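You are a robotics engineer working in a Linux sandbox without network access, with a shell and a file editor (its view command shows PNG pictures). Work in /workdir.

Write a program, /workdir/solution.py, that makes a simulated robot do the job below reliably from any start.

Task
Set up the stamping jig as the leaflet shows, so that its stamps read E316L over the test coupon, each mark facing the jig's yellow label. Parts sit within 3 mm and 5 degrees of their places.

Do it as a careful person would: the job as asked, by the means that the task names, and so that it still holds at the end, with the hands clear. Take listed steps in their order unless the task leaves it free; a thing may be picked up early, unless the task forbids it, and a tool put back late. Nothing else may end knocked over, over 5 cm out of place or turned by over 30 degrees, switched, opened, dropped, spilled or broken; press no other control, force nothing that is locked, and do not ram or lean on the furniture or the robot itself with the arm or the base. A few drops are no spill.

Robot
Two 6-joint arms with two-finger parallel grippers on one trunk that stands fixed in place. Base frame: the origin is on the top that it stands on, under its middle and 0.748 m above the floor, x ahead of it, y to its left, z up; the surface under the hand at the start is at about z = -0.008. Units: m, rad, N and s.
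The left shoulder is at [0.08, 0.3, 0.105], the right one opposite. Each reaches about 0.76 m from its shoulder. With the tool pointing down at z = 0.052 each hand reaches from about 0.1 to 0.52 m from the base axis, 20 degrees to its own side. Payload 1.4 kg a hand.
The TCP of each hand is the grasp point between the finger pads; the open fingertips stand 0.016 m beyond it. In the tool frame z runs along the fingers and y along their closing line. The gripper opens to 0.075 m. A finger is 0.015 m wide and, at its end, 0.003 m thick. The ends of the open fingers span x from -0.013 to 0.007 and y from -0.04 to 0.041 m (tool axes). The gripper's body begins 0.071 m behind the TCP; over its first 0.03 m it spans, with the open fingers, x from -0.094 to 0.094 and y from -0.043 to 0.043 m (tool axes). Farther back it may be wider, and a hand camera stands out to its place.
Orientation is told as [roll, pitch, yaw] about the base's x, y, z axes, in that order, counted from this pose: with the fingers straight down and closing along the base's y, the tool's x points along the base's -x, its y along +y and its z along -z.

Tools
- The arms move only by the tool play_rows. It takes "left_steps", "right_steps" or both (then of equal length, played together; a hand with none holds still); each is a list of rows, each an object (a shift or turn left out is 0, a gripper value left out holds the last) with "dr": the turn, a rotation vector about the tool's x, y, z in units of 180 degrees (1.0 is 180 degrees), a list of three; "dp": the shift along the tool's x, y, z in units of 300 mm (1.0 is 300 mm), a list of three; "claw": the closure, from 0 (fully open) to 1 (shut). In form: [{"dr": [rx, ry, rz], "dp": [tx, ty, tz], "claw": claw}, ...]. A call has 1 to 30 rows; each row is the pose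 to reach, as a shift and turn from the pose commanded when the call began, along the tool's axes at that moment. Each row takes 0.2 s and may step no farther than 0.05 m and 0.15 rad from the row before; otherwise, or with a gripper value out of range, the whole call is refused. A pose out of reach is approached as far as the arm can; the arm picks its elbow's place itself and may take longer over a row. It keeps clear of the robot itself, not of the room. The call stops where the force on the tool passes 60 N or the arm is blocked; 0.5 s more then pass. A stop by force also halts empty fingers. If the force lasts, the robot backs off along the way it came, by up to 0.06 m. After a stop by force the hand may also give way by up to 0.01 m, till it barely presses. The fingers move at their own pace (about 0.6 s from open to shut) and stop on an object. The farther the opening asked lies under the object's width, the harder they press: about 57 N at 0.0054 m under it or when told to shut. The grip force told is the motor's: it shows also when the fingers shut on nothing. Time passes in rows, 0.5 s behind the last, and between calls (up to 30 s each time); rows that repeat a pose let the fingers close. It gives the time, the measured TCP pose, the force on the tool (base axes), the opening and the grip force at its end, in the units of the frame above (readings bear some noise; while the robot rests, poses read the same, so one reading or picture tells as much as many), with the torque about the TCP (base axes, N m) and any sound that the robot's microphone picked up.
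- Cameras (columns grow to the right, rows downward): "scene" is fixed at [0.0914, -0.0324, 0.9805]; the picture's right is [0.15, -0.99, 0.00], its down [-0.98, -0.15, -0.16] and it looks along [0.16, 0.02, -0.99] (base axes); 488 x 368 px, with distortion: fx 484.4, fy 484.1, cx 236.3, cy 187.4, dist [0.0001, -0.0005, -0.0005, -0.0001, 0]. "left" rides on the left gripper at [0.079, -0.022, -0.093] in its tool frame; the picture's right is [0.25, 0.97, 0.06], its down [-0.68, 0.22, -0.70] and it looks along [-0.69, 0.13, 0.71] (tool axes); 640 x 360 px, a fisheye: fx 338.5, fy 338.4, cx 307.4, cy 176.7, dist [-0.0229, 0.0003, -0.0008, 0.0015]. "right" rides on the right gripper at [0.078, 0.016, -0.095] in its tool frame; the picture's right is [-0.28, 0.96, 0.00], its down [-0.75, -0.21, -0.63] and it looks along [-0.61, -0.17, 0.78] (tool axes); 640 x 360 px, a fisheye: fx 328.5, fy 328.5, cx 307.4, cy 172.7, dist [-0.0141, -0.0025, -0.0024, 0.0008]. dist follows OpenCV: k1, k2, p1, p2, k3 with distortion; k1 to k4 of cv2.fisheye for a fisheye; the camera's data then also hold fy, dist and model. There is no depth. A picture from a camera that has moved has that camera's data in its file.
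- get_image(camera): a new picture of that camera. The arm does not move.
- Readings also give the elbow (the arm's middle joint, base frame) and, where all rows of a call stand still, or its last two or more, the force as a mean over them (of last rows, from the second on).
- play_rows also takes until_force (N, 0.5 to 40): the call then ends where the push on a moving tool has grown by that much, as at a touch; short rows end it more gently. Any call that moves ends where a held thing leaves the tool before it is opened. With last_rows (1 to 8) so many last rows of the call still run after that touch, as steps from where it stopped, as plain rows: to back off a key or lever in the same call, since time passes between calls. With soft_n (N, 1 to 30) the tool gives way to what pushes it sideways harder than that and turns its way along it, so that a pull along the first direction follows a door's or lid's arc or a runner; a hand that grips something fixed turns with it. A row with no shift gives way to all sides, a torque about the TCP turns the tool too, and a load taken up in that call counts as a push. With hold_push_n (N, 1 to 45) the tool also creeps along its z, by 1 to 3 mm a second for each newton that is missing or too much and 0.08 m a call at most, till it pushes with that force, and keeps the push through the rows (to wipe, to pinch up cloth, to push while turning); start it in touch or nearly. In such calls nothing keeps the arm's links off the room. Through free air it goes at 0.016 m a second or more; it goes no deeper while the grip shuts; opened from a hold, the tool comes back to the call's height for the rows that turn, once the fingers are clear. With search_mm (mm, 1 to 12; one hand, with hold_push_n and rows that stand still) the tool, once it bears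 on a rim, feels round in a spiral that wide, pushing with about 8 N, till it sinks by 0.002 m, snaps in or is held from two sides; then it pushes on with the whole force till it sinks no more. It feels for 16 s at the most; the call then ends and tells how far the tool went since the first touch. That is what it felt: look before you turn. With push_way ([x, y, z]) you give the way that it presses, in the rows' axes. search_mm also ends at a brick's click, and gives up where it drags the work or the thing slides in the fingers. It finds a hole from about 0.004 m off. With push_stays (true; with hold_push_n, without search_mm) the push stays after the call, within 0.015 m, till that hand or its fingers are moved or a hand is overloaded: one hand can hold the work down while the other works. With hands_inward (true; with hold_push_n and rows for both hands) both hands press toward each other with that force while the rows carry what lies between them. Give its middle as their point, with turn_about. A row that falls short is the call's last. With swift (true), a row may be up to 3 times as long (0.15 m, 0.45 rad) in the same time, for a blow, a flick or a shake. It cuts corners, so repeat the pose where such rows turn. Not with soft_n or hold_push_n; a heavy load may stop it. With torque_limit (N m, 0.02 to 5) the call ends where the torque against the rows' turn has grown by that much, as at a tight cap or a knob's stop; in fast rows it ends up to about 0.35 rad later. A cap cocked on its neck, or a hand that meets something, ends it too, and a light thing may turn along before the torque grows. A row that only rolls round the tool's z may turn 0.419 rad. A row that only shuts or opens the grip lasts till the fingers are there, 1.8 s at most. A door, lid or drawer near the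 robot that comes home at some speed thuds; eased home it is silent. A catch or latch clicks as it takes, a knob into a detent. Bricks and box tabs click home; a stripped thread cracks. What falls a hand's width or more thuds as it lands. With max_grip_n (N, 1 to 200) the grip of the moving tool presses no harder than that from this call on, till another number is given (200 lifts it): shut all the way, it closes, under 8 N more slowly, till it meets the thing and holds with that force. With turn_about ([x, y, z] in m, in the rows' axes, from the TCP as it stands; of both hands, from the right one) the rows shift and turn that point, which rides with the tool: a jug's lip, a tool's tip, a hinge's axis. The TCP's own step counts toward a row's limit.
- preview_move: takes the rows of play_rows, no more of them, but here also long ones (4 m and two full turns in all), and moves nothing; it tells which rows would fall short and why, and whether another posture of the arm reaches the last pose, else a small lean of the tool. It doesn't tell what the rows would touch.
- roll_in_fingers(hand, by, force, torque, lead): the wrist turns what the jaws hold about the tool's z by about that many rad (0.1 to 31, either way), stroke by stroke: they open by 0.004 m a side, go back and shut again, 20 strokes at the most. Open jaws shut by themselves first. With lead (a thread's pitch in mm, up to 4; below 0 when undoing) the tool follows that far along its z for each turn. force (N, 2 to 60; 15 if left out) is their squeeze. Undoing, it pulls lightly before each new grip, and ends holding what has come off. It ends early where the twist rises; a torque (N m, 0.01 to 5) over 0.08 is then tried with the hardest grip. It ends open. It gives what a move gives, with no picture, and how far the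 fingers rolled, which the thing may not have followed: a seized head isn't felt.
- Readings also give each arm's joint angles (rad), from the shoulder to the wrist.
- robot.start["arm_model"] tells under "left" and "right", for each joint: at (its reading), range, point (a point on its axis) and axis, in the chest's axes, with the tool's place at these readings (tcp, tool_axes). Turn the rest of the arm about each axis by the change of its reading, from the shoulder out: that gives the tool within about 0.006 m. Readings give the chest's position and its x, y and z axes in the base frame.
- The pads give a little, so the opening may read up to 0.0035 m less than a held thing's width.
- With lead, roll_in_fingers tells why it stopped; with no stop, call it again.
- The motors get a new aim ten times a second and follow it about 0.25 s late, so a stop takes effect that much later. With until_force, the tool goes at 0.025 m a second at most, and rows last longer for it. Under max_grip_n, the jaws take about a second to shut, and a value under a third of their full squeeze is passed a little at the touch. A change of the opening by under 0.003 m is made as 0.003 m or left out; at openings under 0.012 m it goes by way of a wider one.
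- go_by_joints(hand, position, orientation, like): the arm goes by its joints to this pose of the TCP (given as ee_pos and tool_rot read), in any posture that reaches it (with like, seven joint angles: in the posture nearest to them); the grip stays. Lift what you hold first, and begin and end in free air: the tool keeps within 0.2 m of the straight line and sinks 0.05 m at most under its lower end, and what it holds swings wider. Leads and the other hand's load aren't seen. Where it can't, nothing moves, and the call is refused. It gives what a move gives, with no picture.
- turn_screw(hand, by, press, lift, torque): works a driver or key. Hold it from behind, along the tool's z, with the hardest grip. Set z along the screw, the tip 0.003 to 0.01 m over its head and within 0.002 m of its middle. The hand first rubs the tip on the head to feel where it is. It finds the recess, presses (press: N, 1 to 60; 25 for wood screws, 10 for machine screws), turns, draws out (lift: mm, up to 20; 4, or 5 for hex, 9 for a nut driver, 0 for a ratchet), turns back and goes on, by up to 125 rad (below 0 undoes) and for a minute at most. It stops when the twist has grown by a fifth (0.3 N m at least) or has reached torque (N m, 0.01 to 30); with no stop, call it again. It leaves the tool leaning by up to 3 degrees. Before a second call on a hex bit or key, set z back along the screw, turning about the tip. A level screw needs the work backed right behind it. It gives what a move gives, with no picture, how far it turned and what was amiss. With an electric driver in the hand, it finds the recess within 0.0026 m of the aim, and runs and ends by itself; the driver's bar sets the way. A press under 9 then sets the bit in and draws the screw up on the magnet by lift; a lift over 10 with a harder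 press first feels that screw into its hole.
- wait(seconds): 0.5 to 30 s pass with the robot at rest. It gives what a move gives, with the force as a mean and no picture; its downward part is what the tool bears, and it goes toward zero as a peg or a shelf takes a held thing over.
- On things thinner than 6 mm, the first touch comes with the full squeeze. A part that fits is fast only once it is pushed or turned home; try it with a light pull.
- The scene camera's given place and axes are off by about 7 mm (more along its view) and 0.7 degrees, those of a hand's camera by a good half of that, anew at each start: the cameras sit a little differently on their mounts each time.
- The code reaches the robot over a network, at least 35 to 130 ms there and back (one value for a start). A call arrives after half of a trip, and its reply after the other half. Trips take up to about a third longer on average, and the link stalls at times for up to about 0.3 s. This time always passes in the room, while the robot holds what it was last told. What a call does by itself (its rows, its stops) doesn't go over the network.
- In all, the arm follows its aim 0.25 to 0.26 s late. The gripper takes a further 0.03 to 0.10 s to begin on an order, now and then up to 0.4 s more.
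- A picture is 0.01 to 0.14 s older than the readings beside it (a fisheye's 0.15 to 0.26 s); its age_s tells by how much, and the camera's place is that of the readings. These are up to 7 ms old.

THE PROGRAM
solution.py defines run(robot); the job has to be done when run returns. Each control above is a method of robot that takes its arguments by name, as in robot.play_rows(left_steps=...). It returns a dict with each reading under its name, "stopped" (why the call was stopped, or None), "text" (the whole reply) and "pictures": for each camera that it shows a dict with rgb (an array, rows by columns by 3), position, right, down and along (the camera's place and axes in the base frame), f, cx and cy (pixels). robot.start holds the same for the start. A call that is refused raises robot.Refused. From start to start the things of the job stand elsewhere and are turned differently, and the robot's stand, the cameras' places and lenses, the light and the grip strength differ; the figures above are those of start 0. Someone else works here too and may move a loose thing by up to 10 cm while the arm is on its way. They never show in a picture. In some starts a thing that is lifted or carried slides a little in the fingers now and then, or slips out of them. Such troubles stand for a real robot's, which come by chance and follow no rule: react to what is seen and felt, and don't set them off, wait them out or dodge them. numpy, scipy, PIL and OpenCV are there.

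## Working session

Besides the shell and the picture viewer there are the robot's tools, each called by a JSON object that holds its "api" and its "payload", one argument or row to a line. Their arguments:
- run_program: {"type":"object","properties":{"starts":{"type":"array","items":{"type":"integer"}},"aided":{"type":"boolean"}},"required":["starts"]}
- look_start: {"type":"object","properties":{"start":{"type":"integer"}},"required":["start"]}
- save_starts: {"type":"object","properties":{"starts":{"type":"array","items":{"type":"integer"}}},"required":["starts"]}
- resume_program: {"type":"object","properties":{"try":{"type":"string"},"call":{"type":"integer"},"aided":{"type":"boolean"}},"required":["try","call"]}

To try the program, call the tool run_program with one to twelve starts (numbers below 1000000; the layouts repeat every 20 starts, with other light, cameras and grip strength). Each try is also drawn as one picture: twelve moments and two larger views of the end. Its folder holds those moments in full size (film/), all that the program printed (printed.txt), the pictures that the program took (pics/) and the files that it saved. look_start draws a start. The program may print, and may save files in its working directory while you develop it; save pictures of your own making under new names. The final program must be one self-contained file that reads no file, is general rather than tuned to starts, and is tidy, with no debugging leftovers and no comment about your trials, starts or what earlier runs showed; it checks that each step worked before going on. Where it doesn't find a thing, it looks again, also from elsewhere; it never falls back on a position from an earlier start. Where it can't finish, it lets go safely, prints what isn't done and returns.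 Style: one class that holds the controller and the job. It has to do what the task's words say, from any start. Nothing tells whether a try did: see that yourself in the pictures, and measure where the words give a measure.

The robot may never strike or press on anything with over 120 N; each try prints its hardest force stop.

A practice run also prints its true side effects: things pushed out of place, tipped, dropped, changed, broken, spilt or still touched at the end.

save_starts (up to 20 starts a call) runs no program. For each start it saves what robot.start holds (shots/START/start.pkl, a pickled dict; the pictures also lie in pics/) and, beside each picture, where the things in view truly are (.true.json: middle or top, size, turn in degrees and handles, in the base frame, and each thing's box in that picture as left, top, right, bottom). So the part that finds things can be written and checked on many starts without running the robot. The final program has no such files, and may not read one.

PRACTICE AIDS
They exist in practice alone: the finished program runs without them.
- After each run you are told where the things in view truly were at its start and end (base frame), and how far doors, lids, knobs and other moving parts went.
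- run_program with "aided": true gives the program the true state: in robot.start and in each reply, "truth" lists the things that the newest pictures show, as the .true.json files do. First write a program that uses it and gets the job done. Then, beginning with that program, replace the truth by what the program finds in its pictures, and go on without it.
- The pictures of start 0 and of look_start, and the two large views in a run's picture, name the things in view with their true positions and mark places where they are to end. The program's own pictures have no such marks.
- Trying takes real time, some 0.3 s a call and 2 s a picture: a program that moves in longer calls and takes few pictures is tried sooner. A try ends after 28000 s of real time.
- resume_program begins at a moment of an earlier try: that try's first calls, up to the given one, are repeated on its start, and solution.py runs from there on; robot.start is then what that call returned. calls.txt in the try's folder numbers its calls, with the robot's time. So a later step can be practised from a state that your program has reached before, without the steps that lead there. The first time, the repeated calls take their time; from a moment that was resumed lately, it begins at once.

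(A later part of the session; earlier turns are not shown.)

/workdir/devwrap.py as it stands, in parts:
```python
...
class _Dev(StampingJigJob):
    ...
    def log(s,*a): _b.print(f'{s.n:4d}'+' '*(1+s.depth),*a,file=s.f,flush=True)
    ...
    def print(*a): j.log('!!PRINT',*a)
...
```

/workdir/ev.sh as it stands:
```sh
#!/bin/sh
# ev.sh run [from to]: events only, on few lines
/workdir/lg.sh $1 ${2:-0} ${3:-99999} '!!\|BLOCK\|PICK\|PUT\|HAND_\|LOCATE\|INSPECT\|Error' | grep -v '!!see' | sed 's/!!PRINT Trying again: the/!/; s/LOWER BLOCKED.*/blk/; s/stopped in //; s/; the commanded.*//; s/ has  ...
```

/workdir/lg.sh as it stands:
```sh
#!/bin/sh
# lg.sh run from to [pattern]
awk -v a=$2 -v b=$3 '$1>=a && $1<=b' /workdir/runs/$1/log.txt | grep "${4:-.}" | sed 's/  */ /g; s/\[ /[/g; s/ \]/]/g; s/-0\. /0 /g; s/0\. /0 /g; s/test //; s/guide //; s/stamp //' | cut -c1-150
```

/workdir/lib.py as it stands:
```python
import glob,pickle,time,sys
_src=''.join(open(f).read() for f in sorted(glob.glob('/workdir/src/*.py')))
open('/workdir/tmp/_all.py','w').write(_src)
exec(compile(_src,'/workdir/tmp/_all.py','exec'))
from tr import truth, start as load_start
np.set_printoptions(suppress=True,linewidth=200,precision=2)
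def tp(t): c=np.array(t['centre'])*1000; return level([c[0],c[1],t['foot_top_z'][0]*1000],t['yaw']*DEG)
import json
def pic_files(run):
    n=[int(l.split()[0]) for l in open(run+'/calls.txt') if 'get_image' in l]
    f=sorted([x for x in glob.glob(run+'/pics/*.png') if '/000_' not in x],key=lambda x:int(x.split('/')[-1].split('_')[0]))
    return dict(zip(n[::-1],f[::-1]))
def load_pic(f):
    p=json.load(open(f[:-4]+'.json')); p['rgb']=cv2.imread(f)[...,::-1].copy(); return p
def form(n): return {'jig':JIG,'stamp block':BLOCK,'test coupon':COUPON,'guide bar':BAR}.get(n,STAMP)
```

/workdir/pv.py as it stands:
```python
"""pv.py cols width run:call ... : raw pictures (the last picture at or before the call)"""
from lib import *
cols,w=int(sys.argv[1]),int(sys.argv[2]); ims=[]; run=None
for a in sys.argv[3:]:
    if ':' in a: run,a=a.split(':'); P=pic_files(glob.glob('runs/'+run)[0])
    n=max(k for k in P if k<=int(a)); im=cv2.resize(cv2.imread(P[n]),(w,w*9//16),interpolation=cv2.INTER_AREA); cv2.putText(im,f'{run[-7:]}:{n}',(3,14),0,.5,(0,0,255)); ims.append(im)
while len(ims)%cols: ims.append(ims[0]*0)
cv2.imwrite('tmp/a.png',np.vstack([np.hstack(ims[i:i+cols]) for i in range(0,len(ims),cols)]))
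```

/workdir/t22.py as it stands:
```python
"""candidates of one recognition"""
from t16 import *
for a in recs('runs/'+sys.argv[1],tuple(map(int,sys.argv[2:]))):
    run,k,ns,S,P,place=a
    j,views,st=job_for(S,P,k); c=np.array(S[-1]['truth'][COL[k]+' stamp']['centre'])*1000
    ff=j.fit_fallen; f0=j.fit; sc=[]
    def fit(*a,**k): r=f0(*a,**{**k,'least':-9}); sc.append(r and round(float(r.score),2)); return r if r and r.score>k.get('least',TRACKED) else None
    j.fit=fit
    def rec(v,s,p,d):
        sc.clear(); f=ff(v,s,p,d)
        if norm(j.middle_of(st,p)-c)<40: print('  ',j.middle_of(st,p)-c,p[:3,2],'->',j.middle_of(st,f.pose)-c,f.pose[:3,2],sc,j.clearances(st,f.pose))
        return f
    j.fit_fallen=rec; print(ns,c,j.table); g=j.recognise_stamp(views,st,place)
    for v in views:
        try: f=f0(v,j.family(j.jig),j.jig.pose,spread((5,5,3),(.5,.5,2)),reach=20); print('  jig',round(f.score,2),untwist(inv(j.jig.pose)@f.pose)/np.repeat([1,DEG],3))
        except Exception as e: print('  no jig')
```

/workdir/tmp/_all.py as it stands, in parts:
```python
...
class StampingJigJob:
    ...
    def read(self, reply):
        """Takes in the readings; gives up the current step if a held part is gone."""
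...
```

```bash
cd /workdir; ./lg.sh 023_start8 210 226 | cut -c1-110;  ./lg.sh 023_start30 160 186 | cut -c1-110; python3 pv.py 3 520 023_start8:217 221 280 023_start30:177 181 229
```

```text
 210 PICK bar
 214 see bar 0.55 0.55 [-2.2 -0.5 0.6 -0.2 0 0.2]
 217 see bar 0.6 0.61 [0.8 0.4 -0.6 1.5 0.4 -0.1]
 219 settle None 2 [-0.5 0.1 -11. -2. -0.1 -0.2] -> [0.2 -0.9 -1.6 -0.5 0.4 0.] droop [2. 7. -5. 0 -4. 2.] [4.
 221 see bar 0.52 [0.7 -0.1 0.2 -2.6 -0.3 0.1]
 226 !!PRINT Trying again: something is in the way of the right hand.
 226 plan bar ('right', 10.0, 'pins', 0, 'tilt', -5, 'k', 2) 0.1
 160 recognise bar [0.46, 0.47, 0.45, 0.47, 0.33, 0.49, 0.4, 0.48, 0.42, 0.32, 0.39, 0.36] [284.9 100.3 2.6 -3
 160 plan bar None 0.0
 160 rescue None
 160 plan bar None 0.0
 160 rescue None
 160 !!PRINT Trying again: the bar lies where no hand can work.
 160 LOCATE bar
 163 recognise bar [0.53, 0.53, 0.53, 0.53, 0.4, 0.28, 0.13, 0.3, 0.34, 0.28, 0.42, 0.4] [287.2 101.4 -0.7 -1.
 166 recognise bar [0.47, 0.48, 0.46, 0.47, 0.34, 0.46, 0.27, 0.36, 0.44, 0.36, 0.38, 0.34] [285.5 99.7 3.1 -3
 166 plan bar None 0.0
 166 rescue ('right', 6.1, array([0 , 0 , -1. , 19.3]))
 169 PICK bar
 173 see bar 0.48 0.56 [-6.7 -2.5 -7.5 -4.5 2.7 -0.4]
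 176 see bar 0.5 0.5 [-0.2 1.1 0.4 0.1 0.4 -0.2]
 179 settle None 3 [0.2 -2.8 -5.4 0.3 -0.3 -0.3] -> [1.2 -0.6 -2.3 -0.1 0.2 -0.1] droop [-1. 3. -5. 2. 1. 1.] 
 181 see bar 0.5 [0.7 -1.9 -0.4 -2.3 -0.3 0.2]
 186 !!PRINT Trying again: something is in the way of the right hand.
 186 plan bar None 0.0
 186 rescue None
 186 plan bar None 0.0
 186 rescue None
 186 !!PRINT Trying again: the bar lies where no hand can work.
 186 LOCATE bar
```

View /workdir/tmp/a.png

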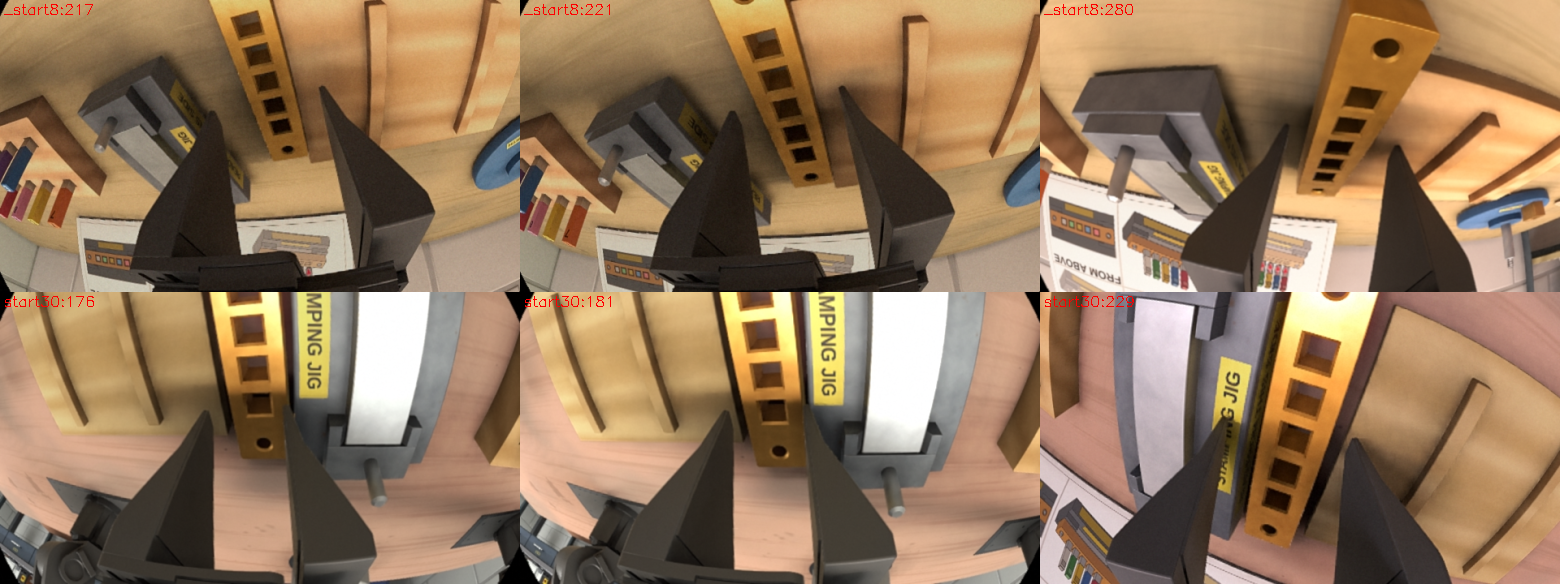

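```bash
cd /workdir; python3 - <<'E'
import glob,re,collections
c=collections.Counter(); n=0; picks=collections.Counter()
for f in sorted(glob.glob('runs/0*/log.txt')):
    L=open(f).read().split('\n'); 
    if not any('PUT' in l for l in L): continue
    n+=1
    for i,l in enumerate(L):
        if ' PICK ' in l: picks['coupon' if 'coupon' in l else 'bar' if 'bar' in l else 'stamp']+=1
        if 'slipped' in l and not any('FORCED' in x for x in L[max(0,i-5):i]):
            k='coupon' if 'coupon' in l else 'bar' if 'bar' in l else 'stamp'
            th=any('thud' in x for x in L[max(0,i-3):i+1]); c[k,th]+=1
            if k!='stamp': print(f[5:-8],l.split()[0],k,th,end=' | ')
print(n,c,picks)
E
grep -n "_SIZE\|_TOP" src/b_shapes.py | head -5; for s in 25 34; do ./ev.sh 023_start$s 0 1200 900; done; ./ev.sh 023_start23 380 1200 1300; ./ev.sh 023_start22 0 1200 2600
```

```text
016_start5 101 bar False | 021_start13 86 coupon False | 021_start6 95 coupon False | 021_start6 184 bar False | 50 Counter({('stamp', True): 9, ('stamp', False): 7, ('bar', False): 2, ('coupon', False): 2}) Counter({'stamp': 298, 'bar': 147, 'coupon': 78})
7:JIG_TOP, PAD_TOP, PIN_TOP, PIN_X = 28.0, 38.0, 65.0, 67.0
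8:COUPON_SIZE = (110.0, 30.0, 10.0)
9:BAR_SIZE = (158.0, 30.0, 20.0)
10:STAMP_SIZE = (12.0, 12.0, 80.0)
12:BLOCK_TOP, SLOT_FLOOR = 30.0, 4.0
 6 LOCATE jig| 38 LOCATE block| 56 LOCATE bar| 65 LOCATE coupon| 75 PICK coupon| 90 PUT coupon pocket| 91 !!FORCED SLIP coupon 19| 92 STOP left the tool| 92 !!SOUND heard: thud| 92 ! coupon.| 92 LOCATE coupon| 106 PICK coupon| 111 STOP as far as the arm can: row 22 (row 22: the arm would meet the robot's body; short by 0.004 m and 0.0| 111 ! left arm was stopped.| 157 PICK coupon| 164 STOP as far as the arm can: row 26 (row 26: the arm would meet the robot's body; short by 0.007 m and 0.0| 164 ! left arm was stopped.| 172 ! coupon lies where no hand can work.| 172 LOCATE coupon| 179 ! coupon lies where no hand can work.| 179 LOCATE coupon| 185 ! coupon lies where no hand can work.| 185 LOCATE coupon| 191 ! coupon lies where no hand can work.| 191 LOCATE coupon| 197 ! coupon lies where no hand can work.| 197 LOCATE coupon| 203 ! coupon lies where no hand can work.| 203 LOCATE coupon| 209 

 6 LOCATE jig| 41 LOCATE block| 59 LOCATE bar| 68 LOCATE coupon| 75 PICK coupon| 88 PUT coupon pocket| 89 !!FORCED SLIP coupon 15| 90 STOP left the tool| 90 !!SOUND heard: thud| 90 ! coupon.| 90 LOCATE coupon| 189 ! coupon was not found.| 189 LOCATE jig| 196 LOCATE block| 202 LOCATE coupon| 219 PICK coupon| 229 STOP as far as the arm can: row 22 (row 22: the arm would meet the robot's body; short by 0.006 m and 0.0| 229 ! right arm was stopped.| 232 PICK coupon| 242 STOP as far as the arm can: row 7 (row 7: the arm would meet the robot's body; short by 0.003 m and 0.017| 242 ! right arm was stopped.| 245 PICK coupon| 255 STOP as far as the arm can: row 17 (row 17: the arm would meet the robot's body; short by 0.006 m and 0.1| 255 ! right arm was stopped.|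 265 PICK coupon| 269 ! coupon is not where it was.| 269 LOCATE coupon| 357 PICK coupon| 362 ! coupon is not where it was.| 362 LOCATE 

 386 PUT 1 slot 2| 408 PICK 1| 424 PUT 1 hole 2| 443 PICK 3| 458 PUT 3 hole 1| 470 !!PRINT Trying again: something is in the way of the right hand.| 471 PUT 3 slot 2| 494 PICK 3| 510 PUT 3 hole 1| 537 PICK E| 551 PUT E hole 0| 569 PICK 6| 584 PUT 6 hole 3| 609 PICK L| 627 PUT L hole 4| 628 !!FORCED SLIP L 14| 629 STOP left the tool| 629 !!SOUND heard: thud| 629 ! L.| 629 LOCATE L| 746 ! L lies where no hand can work.| 746 LOCATE L| 756 ! L lies where no hand can work.| 756 LOCATE L| 888 ! L was not found.| 888 LOCATE jig| 897 LOCATE block| 905 LOCATE L|1048 ! L was not found.|1048 LOCATE jig|1057 LOCATE block|1065 LOCATE L|

 6 LOCATE jig| 39 LOCATE block| 57 LOCATE bar| 66 LOCATE coupon| 73 PICK coupon| 88 PUT coupon pocket| 89 !!FORCED SLIP coupon 10| 90 STOP left the tool| 90 ! coupon.| 90 LOCATE coupon| 100 PICK coupon| 116 PUT coupon pocket| 133 PICK bar| 149 PUT bar pins| 152 !!FORCED SLIP bar 16| 153 STOP left the tool| 153 ! bar.| 153 LOCATE bar| 165 PICK bar| 185 PUT bar pins| 196 !!PRINT Trying again: something is in the way of the right hand.| 197 PUT bar pins| 222 PICK 6| 236 PUT 6 hole 3| 237 !!FORCED SLIP 6 10| 238 STOP left the tool| 238 ! 6.| 238 LOCATE 6| 261 PICK 6| 276 HAND_OVER| 287 ! 6 does not show in the other hand.| 287 HAND_OVER| 296 ! 6 does not show in the other hand.| 296 HAND_OVER| 305 ! 6 does not show in the other hand.| 305 HAND_OVER| 314 ! 6 does not show in the other hand.| 314 HAND_OVER| 323 ! 6 does not show in the other hand.| 323 HAND_OVER| 332 ! 6 does not show in the other hand.| 332 HAND_OVER| 341 ! 6 does not show in the other hand.| 341 HAND_OVER| 350 ! 6 does not show in the other hand.| 350 HAND_OVER|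 359 ! 6 does not show in the other hand.| 359 HAND_OVER| 368 ! 6 does not show in the other hand.| 368 HAND_OVER| 377 ! 6 does not show in the other hand.| 377 HAND_OVER| 386 ! 6 does not show in the other hand.| 386 HAND_OVER| 397 ! 6 does not show in the other hand.| 397 HAND_OVER| 408 ! 6 does not show in the other hand.| 408 HAND_OVER| 417 ! 6 does not show in the other hand.| 417 HAND_OVER| 426 ! 6 does not show in the other hand.| 426 HAND_OVER| 435 ! 6 does not show in the other hand.| 435 HAND_OVER| 446 ! 6 does not show in the other hand.| 446 HAND_OVER| 455 ! 6 does not show in the other hand.| 455 HAND_OVER| 466 ! 6 does not show in the other hand.| 466 HAND_OVER| 475 ! 6 does not show in the other hand.| 475 HAND_OVER| 484 ! 6 does not show in the other hand.| 484 HAND_OVER| 493 ! 6 does not show in the other hand.| 493 HAND_OVER| 504 ! 6 does not show in the other hand.| 504 HAND_OVER| 513 ! 6 does not show in the other hand.| 513 HAND_OVER| 528 ! fingers did not close on the 6.| 528 HAND_OVER| 546 PUT 6 hole 4| 564 INSPECT| 576 PICK E| 592 PUT E hole 0| 593 !!FORCED SLIP E 23| 594 STOP left the tool| 594 !!SOUND heard: thud| 594 ! E.| 594 LOCATE E| 617 PICK E| 633 HAND_OVER| 635 STOP row 28 (right hand): the held thing left the tool| 635 !!SOUND heard: thud| 635 ! E.| 635 LOCATE E| 658 PICK E| 690 HAND_OVER| 709 PUT E hole 3| 746 INSPECT| 756 PICK E| 770 PUT E hole 0| 772 STOP row 7 (left hand): the held thing left the tool| 772 ! E.| 772 LOCATE E| 784 INSPECT| 794 PICK E| 808 PUT E hole 0| 826 PICK 1| 843 PUT 1 hole 2|
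```

```bash
cd /workdir; ./lg.sh 023_start22 255 298 | grep -v settle | cut -c1-130; ./lg.sh 023_start23 629 800 RECOG | cut -c1-100; ./lg.sh 023_start8 6 50 | cut -c1-140 | head -12; python3 pv.py 3 520 023_start22:276 284 023_start34:96 99 023_start23:639 642
```

```text
 260 RECOGNISED 6 [396.3 -135.3 17.8] 0.46 0.37 [394.7 -136.9 17.8] [8. -0.4 -6.] 0.01
 260 plan 6 None 0.0
 260 rescue ('right', 1.5, array([-0.9, 0 , 0.5, 32.3]))
 261 PICK 6
 264 fallen 2 0.36 [-2.6 1.2 -3. 0.9 -0.1 -0.1]
 267 fallen 2 0.38 [1. -0.9 -1.5 -0.1 -0.4 0.7]
 271 fallen 2 0.1 [0 0 0 0 0 0.]
 276 other hand (0.13, array([-1.8, 0.6, 4.6, 0.6, -3.5, 0.]), array([41.3, 45.7]))
 276 ?load [0.07, 0.13] [0 0 0 0 0 -0.] foot [0 0 0.] open 10.9
 276 plan 6 None 0.0
 276 rescue None
 276 plan 6 None 0.0
 276 rescue None
 276 HAND_OVER
 276 meeting (-2.18, array([-0.1, 0 , -1. , 61.7]), array([285.2, -34.6, 198.5]))
 282 TAKE_OVER
 284 other hand (0.18, array([2. , -8. , 10.3, 1. , -3. , -0.4]), array([27.4, 94.]))
 287 !!PRINT Trying again: the 6 does not show in the other hand.
 287 plan 6 None 0.0
 287 rescue None
 287 HAND_OVER
 287 meeting (-2.18, array([-0.1, 0 , -1. , 61.7]), array([285.2, -34.6, 198.5]))
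 291 TAKE_OVER
 293 other hand (0.18, array([1.3, -10.1, 6.2, 0.7, -2.9, 0.2]), array([30.7, 99.5]))
 296 !!PRINT Trying again: the 6 does not show in the other hand.
 296 plan 6 None 0.0
 296 rescue None
 296 HAND_OVER
 296 meeting (-2.18, array([-0.1, 0 , -1. , 61.7]), array([285.2, -34.6, 198.5]))
 643 RECOGNISED L [243.9 -86.1 18.4] 0.15 0.34 [344.5 -34. 111.] [-2.6 -9.6 1.3] 0.04
 655 RECOGNISED L [190 -150 18.4] 0.31 0.19 [236.7 -86.3 81.] [-4.7 -1.6 8.7] -0.28
 668 RECOGNISED L [190 0 18.4] 0.3 0.24 [235.7 -97. 69.8] [-2.3 2.1 9.5] 0.2
 680 RECOGNISED L [330 -150 18.4] 0.25 0.18 [275.7 -187.3 43.9] [-1.9 -0.8 9.8] -0.17
 692 RECOGNISED L [330 0 18.4] 0.39 0.18 [337.2 65.7 84.4] [0.7 4. 9.2] 0.03
 704 RECOGNISED L [190 -300 18.4] 0.04 0.26 [97.1 -181.1 36.3] [-0.6 -2. -9.8] -0.06
 713 RECOGNISED L [330 -300 18.4] 0.05 0.19 [394.7 -171.7 76.] [-6.4 0.7 7.7] 0.03
 726 RECOGNISED L [190 150 18.4] 0.11 0.3 [313.9 119.8 45.2] [-2.5 -9.7 -0.2] -0.03
 736 RECOGNISED L [330 150 18.4] 0.42 0.27 [328.1 59.4 86.2] [-3.7 2.6 8.9] 0.43
 746 RECOGNISED L [328.1 59.4 86.2] 0.36 0.34 [338.1 73.1 74.6] [0 0.1 10.] -0.0
 756 RECOGNISED L [337.9 72.5 18.4] 0.36 0.29 [336.7 70.8 76.8] [-0.1 0.1 10.] 0.01
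 766 RECOGNISED L [337. 70.3 18.4] 0.34 0.24 [337.6 65.7 83.7] [-0.3 4.5 8.9] 0.15
 775 RECOGNISED L [330 0 18.4] 0.39 0.16 [338. 65.5 84.8] [0.6 4.1 9.1] 0.05
 785 RECOGNISED L [330 150 18.4] 0.41 0.21 [327.2 61.2 89.] [-3.5 3.3 8.8] 0.43
 795 RECOGNISED L [327.2 61.2 89.] 0.23 0.19 [326.8 63.1 81.2] [-1.7 3.5 9.2] 0.27
 6 LOCATE jig
 11 recognise jig [0.25, 0.3, 0.36, 0.36] [495.9 -297.1 23.8 -3. -5.3 -105.1]
 15 recognise jig [0.17, 0.06, 0.32, 0.29] [312.3 -52.3 -15. -0.7 1.7 172.1]
 19 recognise jig [0.27, 0.24, 0.16, 0.36] [354.3 -49.9 -39.2 -1.3 3.7 178.7]
 24 recognise jig [None, 0.09, 0.09] None
 27 recognise jig [None, 0.09, 0.07] None
 31 recognise jig [None, 0.04, 0.01] None
 34 recognise jig [None, 0.18] None
 38 recognise jig [None] None
 41 recognise jig [None, 0.24, 0.09, 0.21] None
 46 recognise jig [0.48, 0.46, 0.32, 0.41] [369.3 -41.5 -36.5 1.1 5. 178.6]
 49 recognise jig [0.5, 0.2, 0.27, 0.16, 0.39] [339.4 -37.9 -41.4 3.5 4.6 178.4]
```

View /workdir/tmp/a.png

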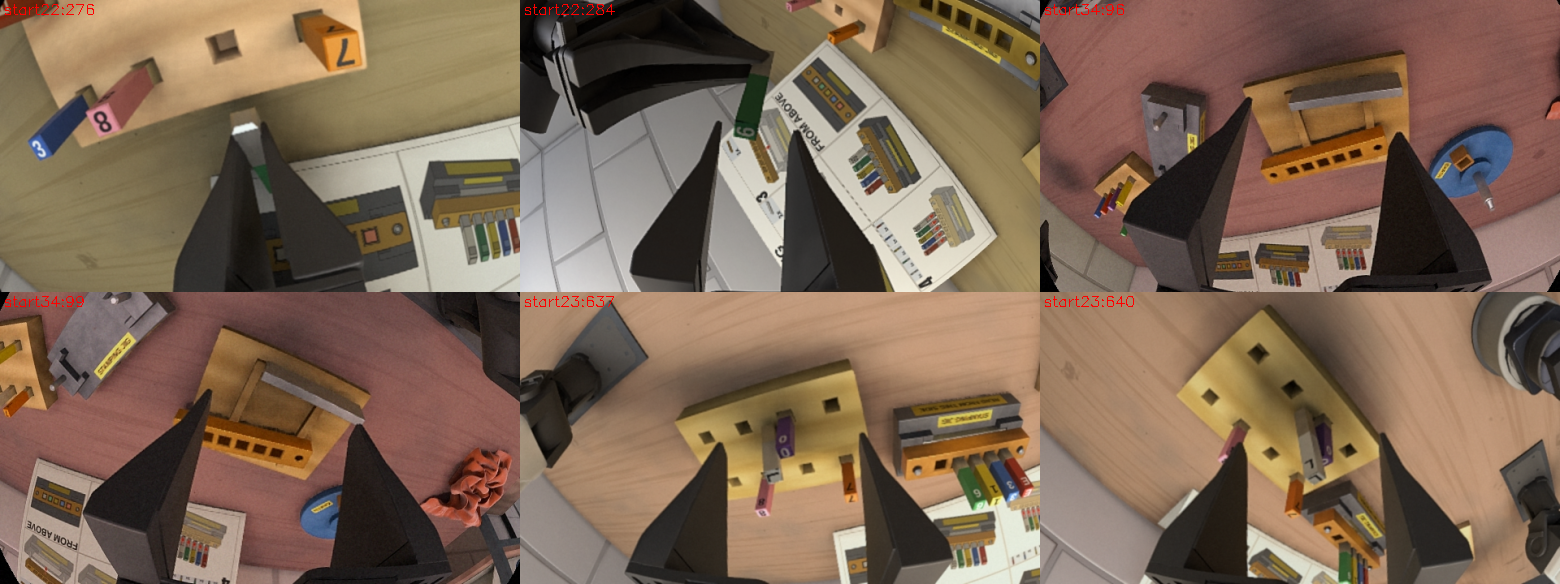

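```bash
cd /workdir; python3 t22.py 023_start23 643 668 2>&1 | cut -c1-170; sed -n 1,20p src/b_shapes.py; grep -n "ON_ITS_SIDE\|^COUPON\|^BAR \|END_OVER" -A2 src/b_shapes.py | sed -n 7,40p; cat t24.py; python3 ov.py 023_start22 3 1 "284:6" "293:6" "276:6"
```

```text
[637, 640, 643] [227. -87.  70.] -6.605762489331398
   [ -4.96 -26.75 -14.27] [0.06 0.42 0.91] -> [ -3.33 -26.15 -14.57] [0.09 0.44 0.89] [0.2, 0.18, 0.09, 0.21, 0.16, 0.08] [-2.77  8.49]
   [ 12.78  27.16 -18.03] [ 0.13 -0.66  0.74] -> [ 14.01  26.74 -19.22] [ 0.15 -0.67  0.72] [0.08, 0.16, 0.31, 0.09, 0.16, 0.3] [-1.13  7.87]
   [ 7.97 -1.98  6.85] [-0.16 -0.06  0.98] -> [ 7.97 -1.98  6.85] [-0.16 -0.06  0.98] [0.11, 0.15, 0.17, 0.11, 0.15, 0.17] [3.2  2.37]
   [ 7.97 -1.98  6.85] [-0.16 -0.06  0.98] -> [10.7  -0.89  6.28] [-0.21  0.02  0.98] [0.14, 0.29, 0.1, 0.16, 0.3, 0.09] [5.89 3.96]
   [ 7.97 -1.98  6.85] [-0.16 -0.06  0.98] -> [ 5.44 -2.17  6.05] [-0.29 -0.05  0.96] [0.12, 0.27, 0.09, 0.09, 0.29, 0.11] [1.08 0.82]
   [ 4.9  -3.1  20.22] [ 0. -0. -1.] -> [ 3.16 -4.68 22.93] [ 0.   -0.08 -1.  ] [0.19, 0.12, 0.24, 0.13, 0.13, 0.28] [15.06  4.01]
   [ 4.9  -3.1  20.22] [ 0. -0. -1.] -> [ 4.44 -2.23 19.64] [-0.02 -0.02 -1.  ] [0.18, 0.14, 0.24, 0.16, 0.14, 0.24] [11.76  0.91]
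   [ 4.9  -3.1  20.22] [ 0. -0. -1.] -> [-0.55 -2.11 22.92] [-0.04  0.02 -1.  ] [0.16, 0.15, 0.24, 0.15, 0.18, 0.27] [15.08  1.03]
  jig 0.43 [-0.87  0.64 -0.16  0.88  0.16  0.29]
  jig 0.37 [-1.98  0.37  0.62  0.19  0.04  0.07]
  jig 0.35 [ 2.26  0.72  0.37  0.02 -0.3   0.17]
[662, 665, 668] [227. -87.  70.] -6.605762489331398
   [ -6.23  28.68 -20.11] [-0.42 -0.64  0.65] -> [ -6.23  28.68 -20.11] [-0.42 -0.64  0.65] [0.12, 0.13, 0.2, 0.12, 0.13, 0.2] [-0.    8.88]
   [ 16.47 -16.39  -4.3 ] [-0.29  0.18  0.94] -> [ 18.02 -11.84  -4.84] [-0.3   0.2   0.93] [0.04, 0.18, 0.3, 0.05, 0.18, 0.33] [4.79 6.14]
   [ 16.47 -16.39  -4.3 ] [-0.29  0.18  0.94] -> [15.9  -8.83 -5.46] [-0.29  0.2   0.94] [0.04, 0.19, 0.34, 0.02, 0.16, 0.39] [3.97 3.89]
   [ 16.47 -16.39  -4.3 ] [-0.29  0.18  0.94] -> [13.72 -7.4  -5.6 ] [-0.22  0.21  0.95] [0.05, 0.16, 0.39, 0.05, 0.18, 0.44] [3.26 2.9 ]
  jig 0.39 [ 6.9  -0.24  0.38  0.81 -0.88  0.43]
  jig 0.44 [ 7.09  0.98  0.89  0.97 -0.47  0.71]
  jig 0.39 [ 8.25  0.45  1.37  0.52 -0.58 -0.33]
# ---------------------------------------------------------------- shapes
# A shape has edges, upright round pins and rims (the outline of a plain face), all cut into short
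# pieces, and convex solids that hide what is behind them. Its twins are poses that look alike.
# Its greys are points of bare steel, its warms are points on the label or the wood around.
# The parts are given at nominal size; their common scale is measured.

JIG_TOP, PAD_TOP, PIN_TOP, PIN_X = 28.0, 38.0, 65.0, 67.0
COUPON_SIZE = (110.0, 30.0, 10.0)
BAR_SIZE = (158.0, 30.0, 20.0)
STAMP_SIZE = (12.0, 12.0, 80.0)
SHANK = 36.2
BLOCK_TOP, SLOT_FLOOR = 30.0, 4.0
SLOTS = [(45.0 * (i - 1.5), y) for y in (-35.0, 35.0) for i in range(4)]
HOLES = [(20.0 * (i - 2), 0.0) for i in range(5)]
HALF_TURN = level((0, 0, 0), math.pi)
END_OVER_END = about(UP * STAMP_SIZE / 2, (math.pi, 0, 0))
ON_ITS_SIDE = about(UP * BAR_SIZE / 2, (QUARTER, 0, 0))


def loop(points):
18-
19-
--
131:COUPON, STAMP = coupon_shape(), stamp_shape()
132-
133-
from t10 import *
from multiprocessing import Pool
def one(a):
    run,n=a; S=pickle.load(open(run+'/states.pkl','rb')); P=pic_files(run)
    j,(v,),_=job_for([S[n]],[P[n]],'E'); j.calibrated=True; j.bar.pose=None; t=S[n]['truth']['guide bar']; c=np.array(t['centre'])*1000
    f=j.recognise(v,j.bar)
    return f"{n}: "+(f"{f.score:.2f} e{norm(j.middle_of(j.bar,f.pose)-c):.0f} {'side' if abs(f.pose[2,2])<.7 else 'flat'}" if f else '-')
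if __name__=='__main__':
  for run in sys.argv[1:]:
    run='runs/'+run; A=[(run,int(l.split()[0])) for l in open(run+'/log.txt') if 'recognise guide bar' in l][:20]
    print(run,*Pool(2).map(one,A),sep=' | ')
```

View /workdir/tmp/a.png

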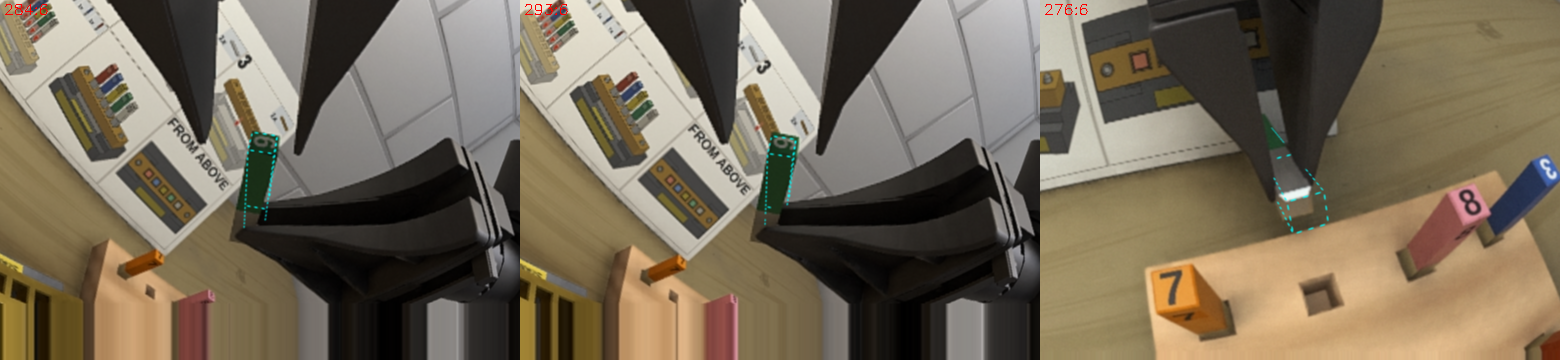

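```bash
cd /workdir; sed -n 108,177p src/b_shapes.py; ./lg.sh 022_start25 70 100 | cut -c1-150 | head -20
```

```text
def block_shape():
    box = (-95.0, -65.0, 1.3), (95.0, 65.0, BLOCK_TOP)
    slots = [edge for x, y in SLOTS for edge in square(x, y, BLOCK_TOP, 7.5)]
    return shape(box_edges(*box) + slots, [box],
                 twins=[frame((x, y, 0)) for x, y in ((-45, 0), (45, 0), (0, -70), (0, 70))])


def coupon_shape():
    box = (-54.9, -14.9, 0.2), (54.9, 14.9, 9.9)
    return shape([], [box], rims=rectangle(-54.9, 54.9, -14.9, 14.9, 9.9), length=4.0,
                 greys=[(x, 0, 10) for x in range(-48, 49, 8)],
                 warms=[(x, y, -3) for x in range(-48, 49, 8) for y in (-25, 25)])


def stamp_shape():
    """Origin under the foot; the side with the mark faces -y."""
    box = (-5.87, -5.87, 0.0), (5.87, 5.87, 79.7)
    return shape(box_edges(*box) + square(0, 0, SHANK, 5.87), [box], length=4.0)


JIG, BAR, BLOCK = jig_shape(), bar_shape(), block_shape()
COUPON, STAMP = coupon_shape(), stamp_shape()


def finger_outline(opening, eye):
    """The fingers' edges that stand out against the background, in the tool's frame."""
    points = np.array([(6.53, -0.06, 13.78), (6.53, 2.7, 13.78), (6.62, 7.45, -13.15),
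                       (6.61, 19.52, -42), (7.21, 2.56, -42), (-6.89, -0.06, 12.53),
                       (-53.04, 2.56, -40)]) + [0, opening / 2, 0]
    edges = []
    for side in (-1, 1):
        tip, outer, knee, shoulder, root, back, heel = points * [1, side, 1]
        edges += [(tip, outer), (outer, knee), (knee, shoulder)]
        sees_pad = side * eye[1] < opening / 2 + 3.5
        edges += [(tip, back), (back, heel)] if sees_pad else [(tip, root)]
    return shape(edges, [], length=2.5)


def hand_corners(opening):
    """The corners of the wrist with its camera, the gripper's body and the fingers."""
    def section(z, outer, side):
        inner = 0.047 * (13.8 - z)
        return [(x, side * (opening / 2 + y), z)
                for x in (6.6, -6.0 - 0.875 * (13.8 - z)) for y in (inner, outer)]

    parts = [corners((-94, -45, -130), (105, 45, -68)), corners((-94, -66, -80), (9, 66, -58))]
    for side in (-1, 1):
        parts.append(section(13.8, 2.7, side) + section(-13.2, 7.5, side))
        parts.append(section(-13.2, 7.5, side) + section(-62.0, 28.0, side))
    return np.array(parts)


@functools.lru_cache
def hand_solids(opening, margin):
    """The same as solids in the tool's frame, grown by the margin."""
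    return np.array([solid(part) for part in hand_corners(opening)]) - [0, 0, 0, margin]


def hidden(points, eye, solids):
    """For each point, whether a solid lies between it and the eye."""
    outside = np.einsum("pk,sfk->psf", points, solids[..., :3]) + solids[..., 3] + 0.15
    rate = solids[..., :3] @ eye + solids[..., 3] + 0.15 - outside
    crossing = -outside / np.where(abs(rate) < 1e-9, 1e-9, rate)
    enter = np.where(rate < 0, crossing, 0).max(2, initial=0)
    leave = np.where(rate >= 0, crossing, 1).min(2, initial=1)
    return (enter < leave).any(1)


 72 recognise coupon [0.7, 0.7, 0.11, 0.11, 0.09] [188.1 288. 13.1 3.3 -1. 106.1]
 72 plan coupon ('left', 6.2, 'pocket', 2, 'tilt', 0, 'k', 2) 0.0
 73 PICK coupon
 76 see coupon 0.65 0.66 [3.7 -1.6 1.5 0.1 0.2 0.7]
 78 !!STOP play_rows as far as the arm can: row 18 (row 18: the arm would meet the robot's body; short by 0.002 m and 0.087 rad)
 78 !!PRINT Trying again: the left arm was stopped.
 78 plan coupon ('left', 6.3, 'pocket', 0, 'tilt', 0, 'k', 0) 0.1
 79 !!STOP play_rows as far as the arm can: row 1 (row 1: the arm would meet the robot's body; short by 0.003 m and 0.017 rad)
 82 PICK coupon
 86 see coupon 0.7 0.7 [-3.5 2.4 -0.5 0.1 0.2 -0.3]
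 89 see coupon 0.54 0.56 [-2.7 2.1 0.1 -1.1 -0.1 -1.2]
 90 settle None 1 [-2.5 -1.2 -6.3 -1.2 0 -0.5] -> [-0.3 -0.4 -3.8 -0.8 0.1 -0.1] droop [2. 3. 1. -1. -2. -0.] [4. 8. 7. 5. 7. 6.]
 91 !!STOP play_rows as far as the arm can: row 4 (row 4: the arm would meet the robot's body; short by 0.006 m and 0.0 rad)
 91 !!PRINT Trying again: the left arm was stopped.
 91 plan coupon ('left', 7.4, 'pocket', 2, 'tilt', -15, 'k', 2) 0.1
 92 !!STOP play_rows as far as the arm can: row 1 (row 1: the arm would meet the robot's body; short by 0.003 m and 0.017 rad)
 95 PICK coupon
 100 see coupon 0.59 0.61 [1.5 -7. 2.2 -0.6 1.1 1.]
```

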